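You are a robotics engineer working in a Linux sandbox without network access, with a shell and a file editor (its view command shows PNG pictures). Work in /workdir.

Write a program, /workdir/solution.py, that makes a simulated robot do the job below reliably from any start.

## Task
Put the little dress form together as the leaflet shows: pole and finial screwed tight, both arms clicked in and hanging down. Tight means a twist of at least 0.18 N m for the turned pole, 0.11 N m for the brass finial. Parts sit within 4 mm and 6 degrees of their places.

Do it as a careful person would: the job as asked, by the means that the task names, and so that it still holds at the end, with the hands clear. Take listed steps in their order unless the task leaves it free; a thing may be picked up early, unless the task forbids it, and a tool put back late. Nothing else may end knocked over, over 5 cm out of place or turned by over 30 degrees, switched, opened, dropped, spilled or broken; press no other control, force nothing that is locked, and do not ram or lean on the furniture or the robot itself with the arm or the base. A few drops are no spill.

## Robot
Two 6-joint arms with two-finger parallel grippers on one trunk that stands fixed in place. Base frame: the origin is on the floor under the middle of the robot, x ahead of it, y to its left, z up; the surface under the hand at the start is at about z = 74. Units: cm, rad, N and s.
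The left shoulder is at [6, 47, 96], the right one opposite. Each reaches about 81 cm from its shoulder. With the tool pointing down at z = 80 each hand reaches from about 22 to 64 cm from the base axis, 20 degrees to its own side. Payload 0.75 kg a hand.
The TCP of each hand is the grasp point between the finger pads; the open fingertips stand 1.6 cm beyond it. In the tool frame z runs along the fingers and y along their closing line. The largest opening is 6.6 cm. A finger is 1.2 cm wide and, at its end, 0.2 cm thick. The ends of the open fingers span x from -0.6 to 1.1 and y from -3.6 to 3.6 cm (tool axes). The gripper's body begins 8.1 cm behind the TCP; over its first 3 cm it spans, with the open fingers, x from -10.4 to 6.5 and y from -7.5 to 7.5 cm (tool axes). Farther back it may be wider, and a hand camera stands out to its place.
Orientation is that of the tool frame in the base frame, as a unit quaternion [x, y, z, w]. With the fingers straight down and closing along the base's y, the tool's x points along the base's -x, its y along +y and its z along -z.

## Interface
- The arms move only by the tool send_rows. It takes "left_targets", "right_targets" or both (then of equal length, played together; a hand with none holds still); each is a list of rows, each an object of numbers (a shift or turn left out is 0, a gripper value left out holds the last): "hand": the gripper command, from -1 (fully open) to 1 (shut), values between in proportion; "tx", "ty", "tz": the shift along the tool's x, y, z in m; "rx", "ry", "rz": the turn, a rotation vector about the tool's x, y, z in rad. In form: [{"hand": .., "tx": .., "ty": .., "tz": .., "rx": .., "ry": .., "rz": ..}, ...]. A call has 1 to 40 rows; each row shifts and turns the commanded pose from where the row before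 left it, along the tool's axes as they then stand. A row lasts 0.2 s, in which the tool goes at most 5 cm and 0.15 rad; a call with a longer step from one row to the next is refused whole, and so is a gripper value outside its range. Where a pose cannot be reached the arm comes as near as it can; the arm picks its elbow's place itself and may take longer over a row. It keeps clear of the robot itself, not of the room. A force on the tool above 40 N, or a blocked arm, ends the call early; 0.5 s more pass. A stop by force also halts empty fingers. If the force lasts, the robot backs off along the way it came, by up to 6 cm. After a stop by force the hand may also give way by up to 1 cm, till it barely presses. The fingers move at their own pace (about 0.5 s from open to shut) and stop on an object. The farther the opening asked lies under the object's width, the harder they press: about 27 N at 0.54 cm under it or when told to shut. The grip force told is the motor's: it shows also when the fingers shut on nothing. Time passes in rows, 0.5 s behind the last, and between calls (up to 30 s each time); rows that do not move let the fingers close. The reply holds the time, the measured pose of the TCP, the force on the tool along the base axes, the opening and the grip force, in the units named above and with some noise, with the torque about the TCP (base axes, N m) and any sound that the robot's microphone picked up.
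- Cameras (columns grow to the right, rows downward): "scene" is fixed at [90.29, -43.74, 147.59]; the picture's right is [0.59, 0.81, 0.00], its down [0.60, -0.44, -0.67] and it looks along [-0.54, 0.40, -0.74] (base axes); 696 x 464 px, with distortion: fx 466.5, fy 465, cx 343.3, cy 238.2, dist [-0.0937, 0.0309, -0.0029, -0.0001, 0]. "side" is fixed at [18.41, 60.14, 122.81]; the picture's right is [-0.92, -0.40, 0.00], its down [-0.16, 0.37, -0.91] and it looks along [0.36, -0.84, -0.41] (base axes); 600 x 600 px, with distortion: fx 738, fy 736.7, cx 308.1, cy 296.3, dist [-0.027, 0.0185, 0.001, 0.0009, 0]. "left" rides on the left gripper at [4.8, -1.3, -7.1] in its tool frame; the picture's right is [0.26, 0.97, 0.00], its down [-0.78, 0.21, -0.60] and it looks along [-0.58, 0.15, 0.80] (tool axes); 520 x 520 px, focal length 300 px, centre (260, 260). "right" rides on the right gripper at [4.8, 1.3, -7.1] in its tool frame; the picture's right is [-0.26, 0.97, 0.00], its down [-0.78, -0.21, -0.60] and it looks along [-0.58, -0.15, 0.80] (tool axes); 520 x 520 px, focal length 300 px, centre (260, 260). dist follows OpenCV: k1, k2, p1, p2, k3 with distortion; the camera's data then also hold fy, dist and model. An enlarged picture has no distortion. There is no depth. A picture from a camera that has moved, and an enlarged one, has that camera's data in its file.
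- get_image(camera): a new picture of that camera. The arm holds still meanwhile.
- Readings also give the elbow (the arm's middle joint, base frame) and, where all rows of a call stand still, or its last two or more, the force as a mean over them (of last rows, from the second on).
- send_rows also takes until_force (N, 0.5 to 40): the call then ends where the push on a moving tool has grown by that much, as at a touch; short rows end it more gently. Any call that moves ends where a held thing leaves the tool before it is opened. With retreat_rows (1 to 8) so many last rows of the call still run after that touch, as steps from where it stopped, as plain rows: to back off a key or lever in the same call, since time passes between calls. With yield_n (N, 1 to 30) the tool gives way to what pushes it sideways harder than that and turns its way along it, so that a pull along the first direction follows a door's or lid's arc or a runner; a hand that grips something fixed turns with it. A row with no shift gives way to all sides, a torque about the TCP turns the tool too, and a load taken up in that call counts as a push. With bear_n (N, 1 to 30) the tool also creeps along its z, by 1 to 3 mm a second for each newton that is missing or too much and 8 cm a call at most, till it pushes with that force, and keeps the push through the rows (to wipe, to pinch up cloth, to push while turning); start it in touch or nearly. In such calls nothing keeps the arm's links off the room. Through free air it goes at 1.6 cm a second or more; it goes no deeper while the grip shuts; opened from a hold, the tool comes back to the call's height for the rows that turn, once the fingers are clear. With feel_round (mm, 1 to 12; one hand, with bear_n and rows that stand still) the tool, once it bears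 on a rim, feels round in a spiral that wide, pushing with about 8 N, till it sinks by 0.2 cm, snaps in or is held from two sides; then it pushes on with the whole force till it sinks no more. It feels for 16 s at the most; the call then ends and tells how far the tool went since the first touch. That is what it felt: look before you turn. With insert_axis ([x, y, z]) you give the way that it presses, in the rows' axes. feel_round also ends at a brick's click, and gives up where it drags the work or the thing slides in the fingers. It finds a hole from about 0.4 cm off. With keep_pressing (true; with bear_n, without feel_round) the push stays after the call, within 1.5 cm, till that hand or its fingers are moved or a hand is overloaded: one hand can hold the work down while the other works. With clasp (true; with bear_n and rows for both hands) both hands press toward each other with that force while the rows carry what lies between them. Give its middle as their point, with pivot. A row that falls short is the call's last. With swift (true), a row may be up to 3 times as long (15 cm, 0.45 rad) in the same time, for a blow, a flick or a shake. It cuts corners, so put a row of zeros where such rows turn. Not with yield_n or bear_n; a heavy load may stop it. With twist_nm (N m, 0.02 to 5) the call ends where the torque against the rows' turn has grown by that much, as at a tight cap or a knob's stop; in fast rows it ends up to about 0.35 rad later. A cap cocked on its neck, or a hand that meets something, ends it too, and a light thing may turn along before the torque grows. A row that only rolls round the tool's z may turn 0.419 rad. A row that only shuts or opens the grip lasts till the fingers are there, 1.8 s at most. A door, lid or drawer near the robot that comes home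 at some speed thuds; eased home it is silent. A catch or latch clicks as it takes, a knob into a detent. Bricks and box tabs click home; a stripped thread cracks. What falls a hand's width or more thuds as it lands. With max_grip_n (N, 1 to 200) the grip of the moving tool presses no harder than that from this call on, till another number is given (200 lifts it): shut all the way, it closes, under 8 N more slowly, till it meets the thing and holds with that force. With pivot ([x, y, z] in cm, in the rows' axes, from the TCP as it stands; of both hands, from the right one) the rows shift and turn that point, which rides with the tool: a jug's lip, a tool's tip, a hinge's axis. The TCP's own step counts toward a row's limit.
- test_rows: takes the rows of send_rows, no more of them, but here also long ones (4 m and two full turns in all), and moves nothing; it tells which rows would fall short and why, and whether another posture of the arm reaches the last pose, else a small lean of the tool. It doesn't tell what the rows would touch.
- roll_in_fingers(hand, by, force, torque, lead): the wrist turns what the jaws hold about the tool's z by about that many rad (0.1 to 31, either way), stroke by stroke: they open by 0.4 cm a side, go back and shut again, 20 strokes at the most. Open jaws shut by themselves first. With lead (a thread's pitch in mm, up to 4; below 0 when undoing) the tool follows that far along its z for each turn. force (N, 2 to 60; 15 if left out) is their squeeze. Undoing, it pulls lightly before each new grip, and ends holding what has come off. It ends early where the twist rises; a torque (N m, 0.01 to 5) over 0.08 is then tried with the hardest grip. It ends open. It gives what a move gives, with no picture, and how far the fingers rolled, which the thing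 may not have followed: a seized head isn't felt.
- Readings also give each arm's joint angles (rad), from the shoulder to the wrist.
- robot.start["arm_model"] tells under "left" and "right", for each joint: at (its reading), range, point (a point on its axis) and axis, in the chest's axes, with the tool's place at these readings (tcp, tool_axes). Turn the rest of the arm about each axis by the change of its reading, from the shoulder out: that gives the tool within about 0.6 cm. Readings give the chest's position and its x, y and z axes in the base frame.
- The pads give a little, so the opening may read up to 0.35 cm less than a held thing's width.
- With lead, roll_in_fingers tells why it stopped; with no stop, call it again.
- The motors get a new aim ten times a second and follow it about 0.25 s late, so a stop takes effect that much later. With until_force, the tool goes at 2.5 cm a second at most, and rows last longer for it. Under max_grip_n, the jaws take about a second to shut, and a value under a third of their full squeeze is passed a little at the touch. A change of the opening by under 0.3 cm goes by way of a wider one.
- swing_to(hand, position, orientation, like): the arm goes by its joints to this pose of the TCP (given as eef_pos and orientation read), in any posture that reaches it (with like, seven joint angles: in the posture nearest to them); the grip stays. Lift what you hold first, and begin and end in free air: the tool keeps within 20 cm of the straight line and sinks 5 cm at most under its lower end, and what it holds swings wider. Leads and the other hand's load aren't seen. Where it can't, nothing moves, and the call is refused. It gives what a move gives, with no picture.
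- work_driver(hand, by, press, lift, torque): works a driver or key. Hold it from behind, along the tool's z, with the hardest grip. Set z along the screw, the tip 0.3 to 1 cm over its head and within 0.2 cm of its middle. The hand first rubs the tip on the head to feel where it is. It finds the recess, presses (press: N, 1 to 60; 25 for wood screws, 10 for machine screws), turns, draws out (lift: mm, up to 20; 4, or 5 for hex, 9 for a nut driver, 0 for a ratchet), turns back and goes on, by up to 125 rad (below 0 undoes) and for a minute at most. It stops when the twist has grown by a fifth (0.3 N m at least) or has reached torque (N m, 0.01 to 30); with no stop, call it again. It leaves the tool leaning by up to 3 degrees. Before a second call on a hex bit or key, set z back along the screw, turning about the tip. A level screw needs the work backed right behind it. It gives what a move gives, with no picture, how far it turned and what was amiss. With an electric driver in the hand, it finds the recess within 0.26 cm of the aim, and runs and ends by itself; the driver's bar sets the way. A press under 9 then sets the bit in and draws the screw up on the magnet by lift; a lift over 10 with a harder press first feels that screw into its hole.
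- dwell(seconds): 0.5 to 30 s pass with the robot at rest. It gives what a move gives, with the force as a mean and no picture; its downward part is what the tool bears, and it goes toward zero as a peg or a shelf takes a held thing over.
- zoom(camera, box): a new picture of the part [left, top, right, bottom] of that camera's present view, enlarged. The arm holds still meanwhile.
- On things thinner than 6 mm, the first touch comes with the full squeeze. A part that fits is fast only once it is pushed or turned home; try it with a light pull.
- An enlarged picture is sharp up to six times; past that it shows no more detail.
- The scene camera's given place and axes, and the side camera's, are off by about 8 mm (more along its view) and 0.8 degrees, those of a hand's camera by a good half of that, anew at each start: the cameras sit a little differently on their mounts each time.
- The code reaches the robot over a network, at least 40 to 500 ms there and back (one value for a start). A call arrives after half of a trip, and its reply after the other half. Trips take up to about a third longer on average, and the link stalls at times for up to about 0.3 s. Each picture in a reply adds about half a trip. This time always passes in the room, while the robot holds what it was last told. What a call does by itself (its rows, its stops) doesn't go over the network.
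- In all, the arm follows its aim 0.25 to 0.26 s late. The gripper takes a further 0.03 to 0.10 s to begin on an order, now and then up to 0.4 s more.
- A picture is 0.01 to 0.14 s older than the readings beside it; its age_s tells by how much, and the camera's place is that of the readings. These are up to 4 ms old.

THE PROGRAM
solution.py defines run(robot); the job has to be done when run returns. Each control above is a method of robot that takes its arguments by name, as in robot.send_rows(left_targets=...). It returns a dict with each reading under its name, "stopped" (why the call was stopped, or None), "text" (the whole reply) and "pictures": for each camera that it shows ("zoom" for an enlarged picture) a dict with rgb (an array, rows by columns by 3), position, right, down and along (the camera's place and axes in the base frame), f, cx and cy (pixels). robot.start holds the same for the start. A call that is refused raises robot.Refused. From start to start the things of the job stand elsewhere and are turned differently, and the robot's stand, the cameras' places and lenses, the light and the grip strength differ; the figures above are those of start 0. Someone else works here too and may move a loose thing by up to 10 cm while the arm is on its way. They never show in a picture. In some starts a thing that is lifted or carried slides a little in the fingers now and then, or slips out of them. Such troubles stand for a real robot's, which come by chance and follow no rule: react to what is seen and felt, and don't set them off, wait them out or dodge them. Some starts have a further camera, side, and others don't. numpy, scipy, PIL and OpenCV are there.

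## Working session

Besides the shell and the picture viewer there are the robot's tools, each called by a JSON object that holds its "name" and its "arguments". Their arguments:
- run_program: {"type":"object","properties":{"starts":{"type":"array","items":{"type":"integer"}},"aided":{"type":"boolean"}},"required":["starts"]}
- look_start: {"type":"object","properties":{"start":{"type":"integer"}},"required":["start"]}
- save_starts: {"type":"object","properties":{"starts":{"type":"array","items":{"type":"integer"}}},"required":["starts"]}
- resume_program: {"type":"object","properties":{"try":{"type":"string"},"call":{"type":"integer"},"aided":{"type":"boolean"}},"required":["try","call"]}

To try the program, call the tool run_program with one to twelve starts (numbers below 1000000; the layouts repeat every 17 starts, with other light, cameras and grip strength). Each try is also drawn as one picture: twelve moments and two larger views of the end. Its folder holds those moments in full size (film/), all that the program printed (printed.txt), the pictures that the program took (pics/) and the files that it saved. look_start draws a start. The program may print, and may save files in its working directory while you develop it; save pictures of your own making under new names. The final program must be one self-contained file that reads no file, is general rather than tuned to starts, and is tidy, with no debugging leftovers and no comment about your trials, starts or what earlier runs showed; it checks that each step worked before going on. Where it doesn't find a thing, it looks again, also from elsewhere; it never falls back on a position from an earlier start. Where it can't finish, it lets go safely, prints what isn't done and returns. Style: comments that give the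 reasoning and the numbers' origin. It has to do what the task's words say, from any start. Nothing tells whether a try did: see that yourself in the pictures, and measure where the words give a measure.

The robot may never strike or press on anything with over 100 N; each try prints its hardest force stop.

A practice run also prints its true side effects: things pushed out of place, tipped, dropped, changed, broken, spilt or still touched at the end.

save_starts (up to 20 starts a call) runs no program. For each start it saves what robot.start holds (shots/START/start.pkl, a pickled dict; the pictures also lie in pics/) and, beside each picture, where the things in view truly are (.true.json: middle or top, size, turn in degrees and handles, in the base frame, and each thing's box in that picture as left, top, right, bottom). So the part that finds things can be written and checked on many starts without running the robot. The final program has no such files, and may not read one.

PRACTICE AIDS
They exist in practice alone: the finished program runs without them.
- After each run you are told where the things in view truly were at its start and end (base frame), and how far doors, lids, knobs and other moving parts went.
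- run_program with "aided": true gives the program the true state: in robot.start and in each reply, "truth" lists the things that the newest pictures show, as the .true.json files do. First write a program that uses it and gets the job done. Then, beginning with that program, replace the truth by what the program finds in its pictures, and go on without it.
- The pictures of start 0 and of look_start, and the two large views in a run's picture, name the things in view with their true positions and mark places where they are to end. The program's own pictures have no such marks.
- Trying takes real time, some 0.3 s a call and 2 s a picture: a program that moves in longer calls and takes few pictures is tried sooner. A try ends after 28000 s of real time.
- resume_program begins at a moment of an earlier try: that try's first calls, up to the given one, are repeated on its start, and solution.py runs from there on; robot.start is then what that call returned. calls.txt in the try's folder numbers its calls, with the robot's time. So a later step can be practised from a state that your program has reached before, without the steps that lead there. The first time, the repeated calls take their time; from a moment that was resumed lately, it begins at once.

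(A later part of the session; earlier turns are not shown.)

View /tmp/s1.png

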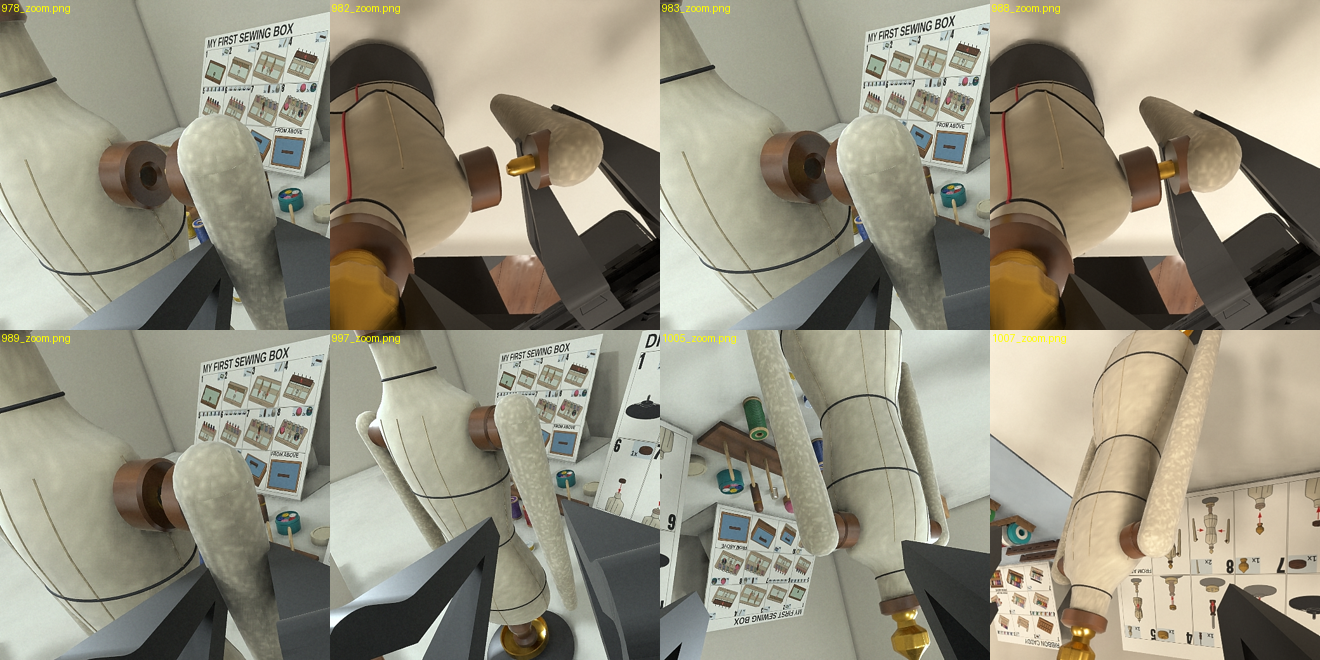

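View /tmp/s2.png

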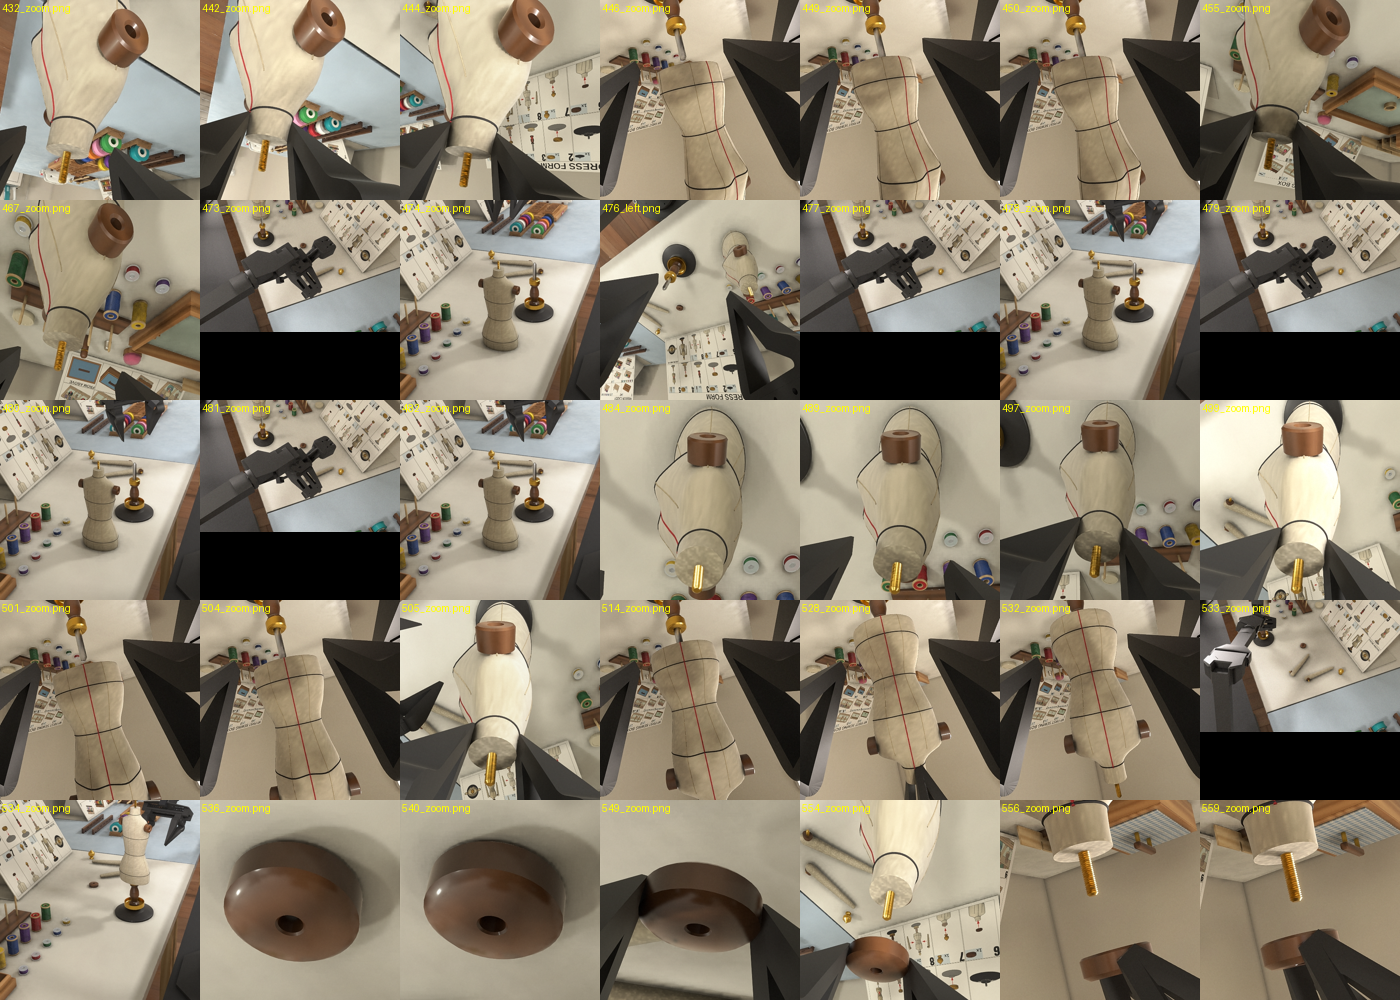

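View /tmp/s3.png

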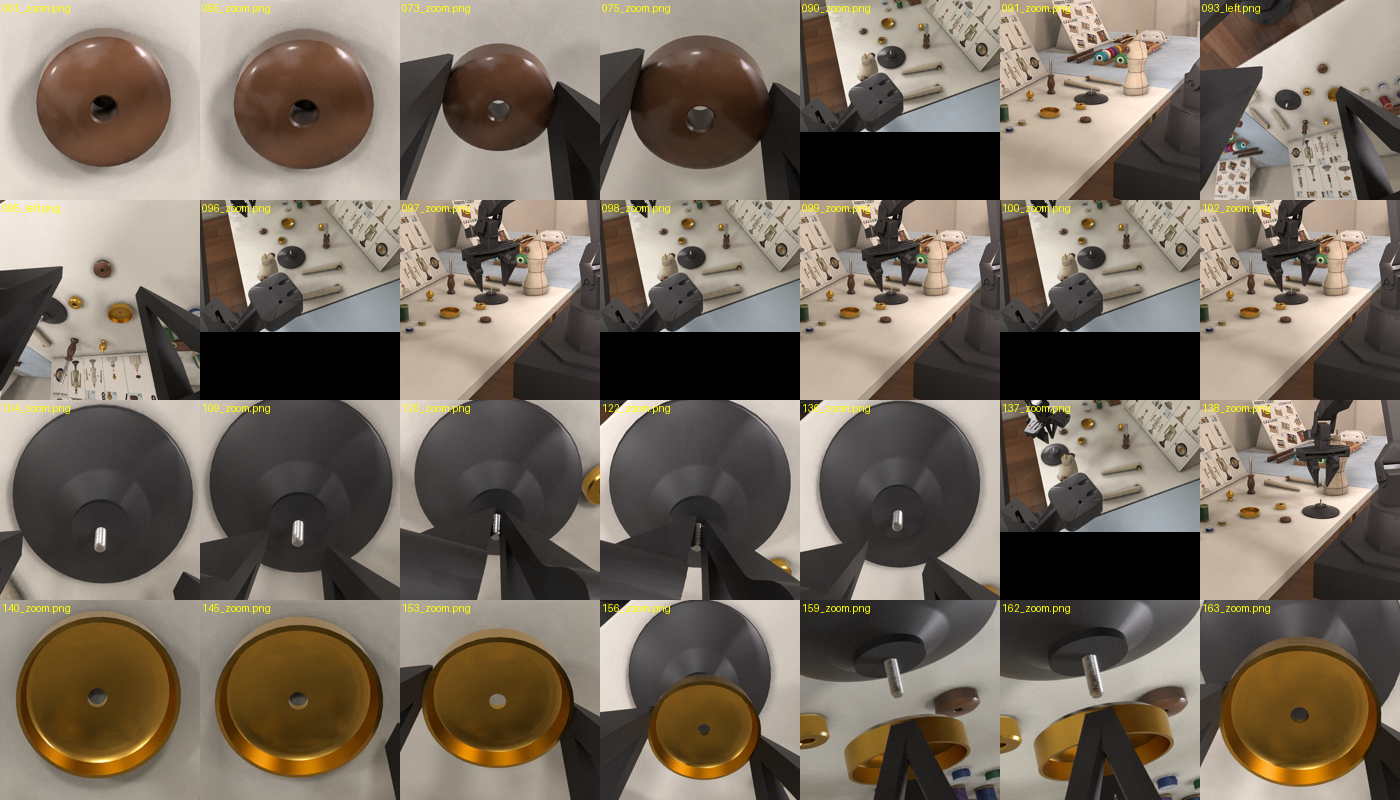

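```bash
cd /workdir && cmp solution.py /tmp/solution_v12.py && echo "identical to tested build" && python3 -m py_compile solution.py && echo compiled && wc -l solution.py && grep -nE "truth|open\(|pickle|np\.load|imread|imwrite|\.save\(" solution.py | head
```

```text
identical to tested build
compiled
3039 solution.py
1580:        saved, loose = self.belief.save(), {p: self.doubt(p, view.camera) > 0.4 for p in parts}
1596:        before, roots = self.belief.save(), [p.root for p in parts]
1600:            after = self.belief.save()
2499:        saved = self.belief.save()
```

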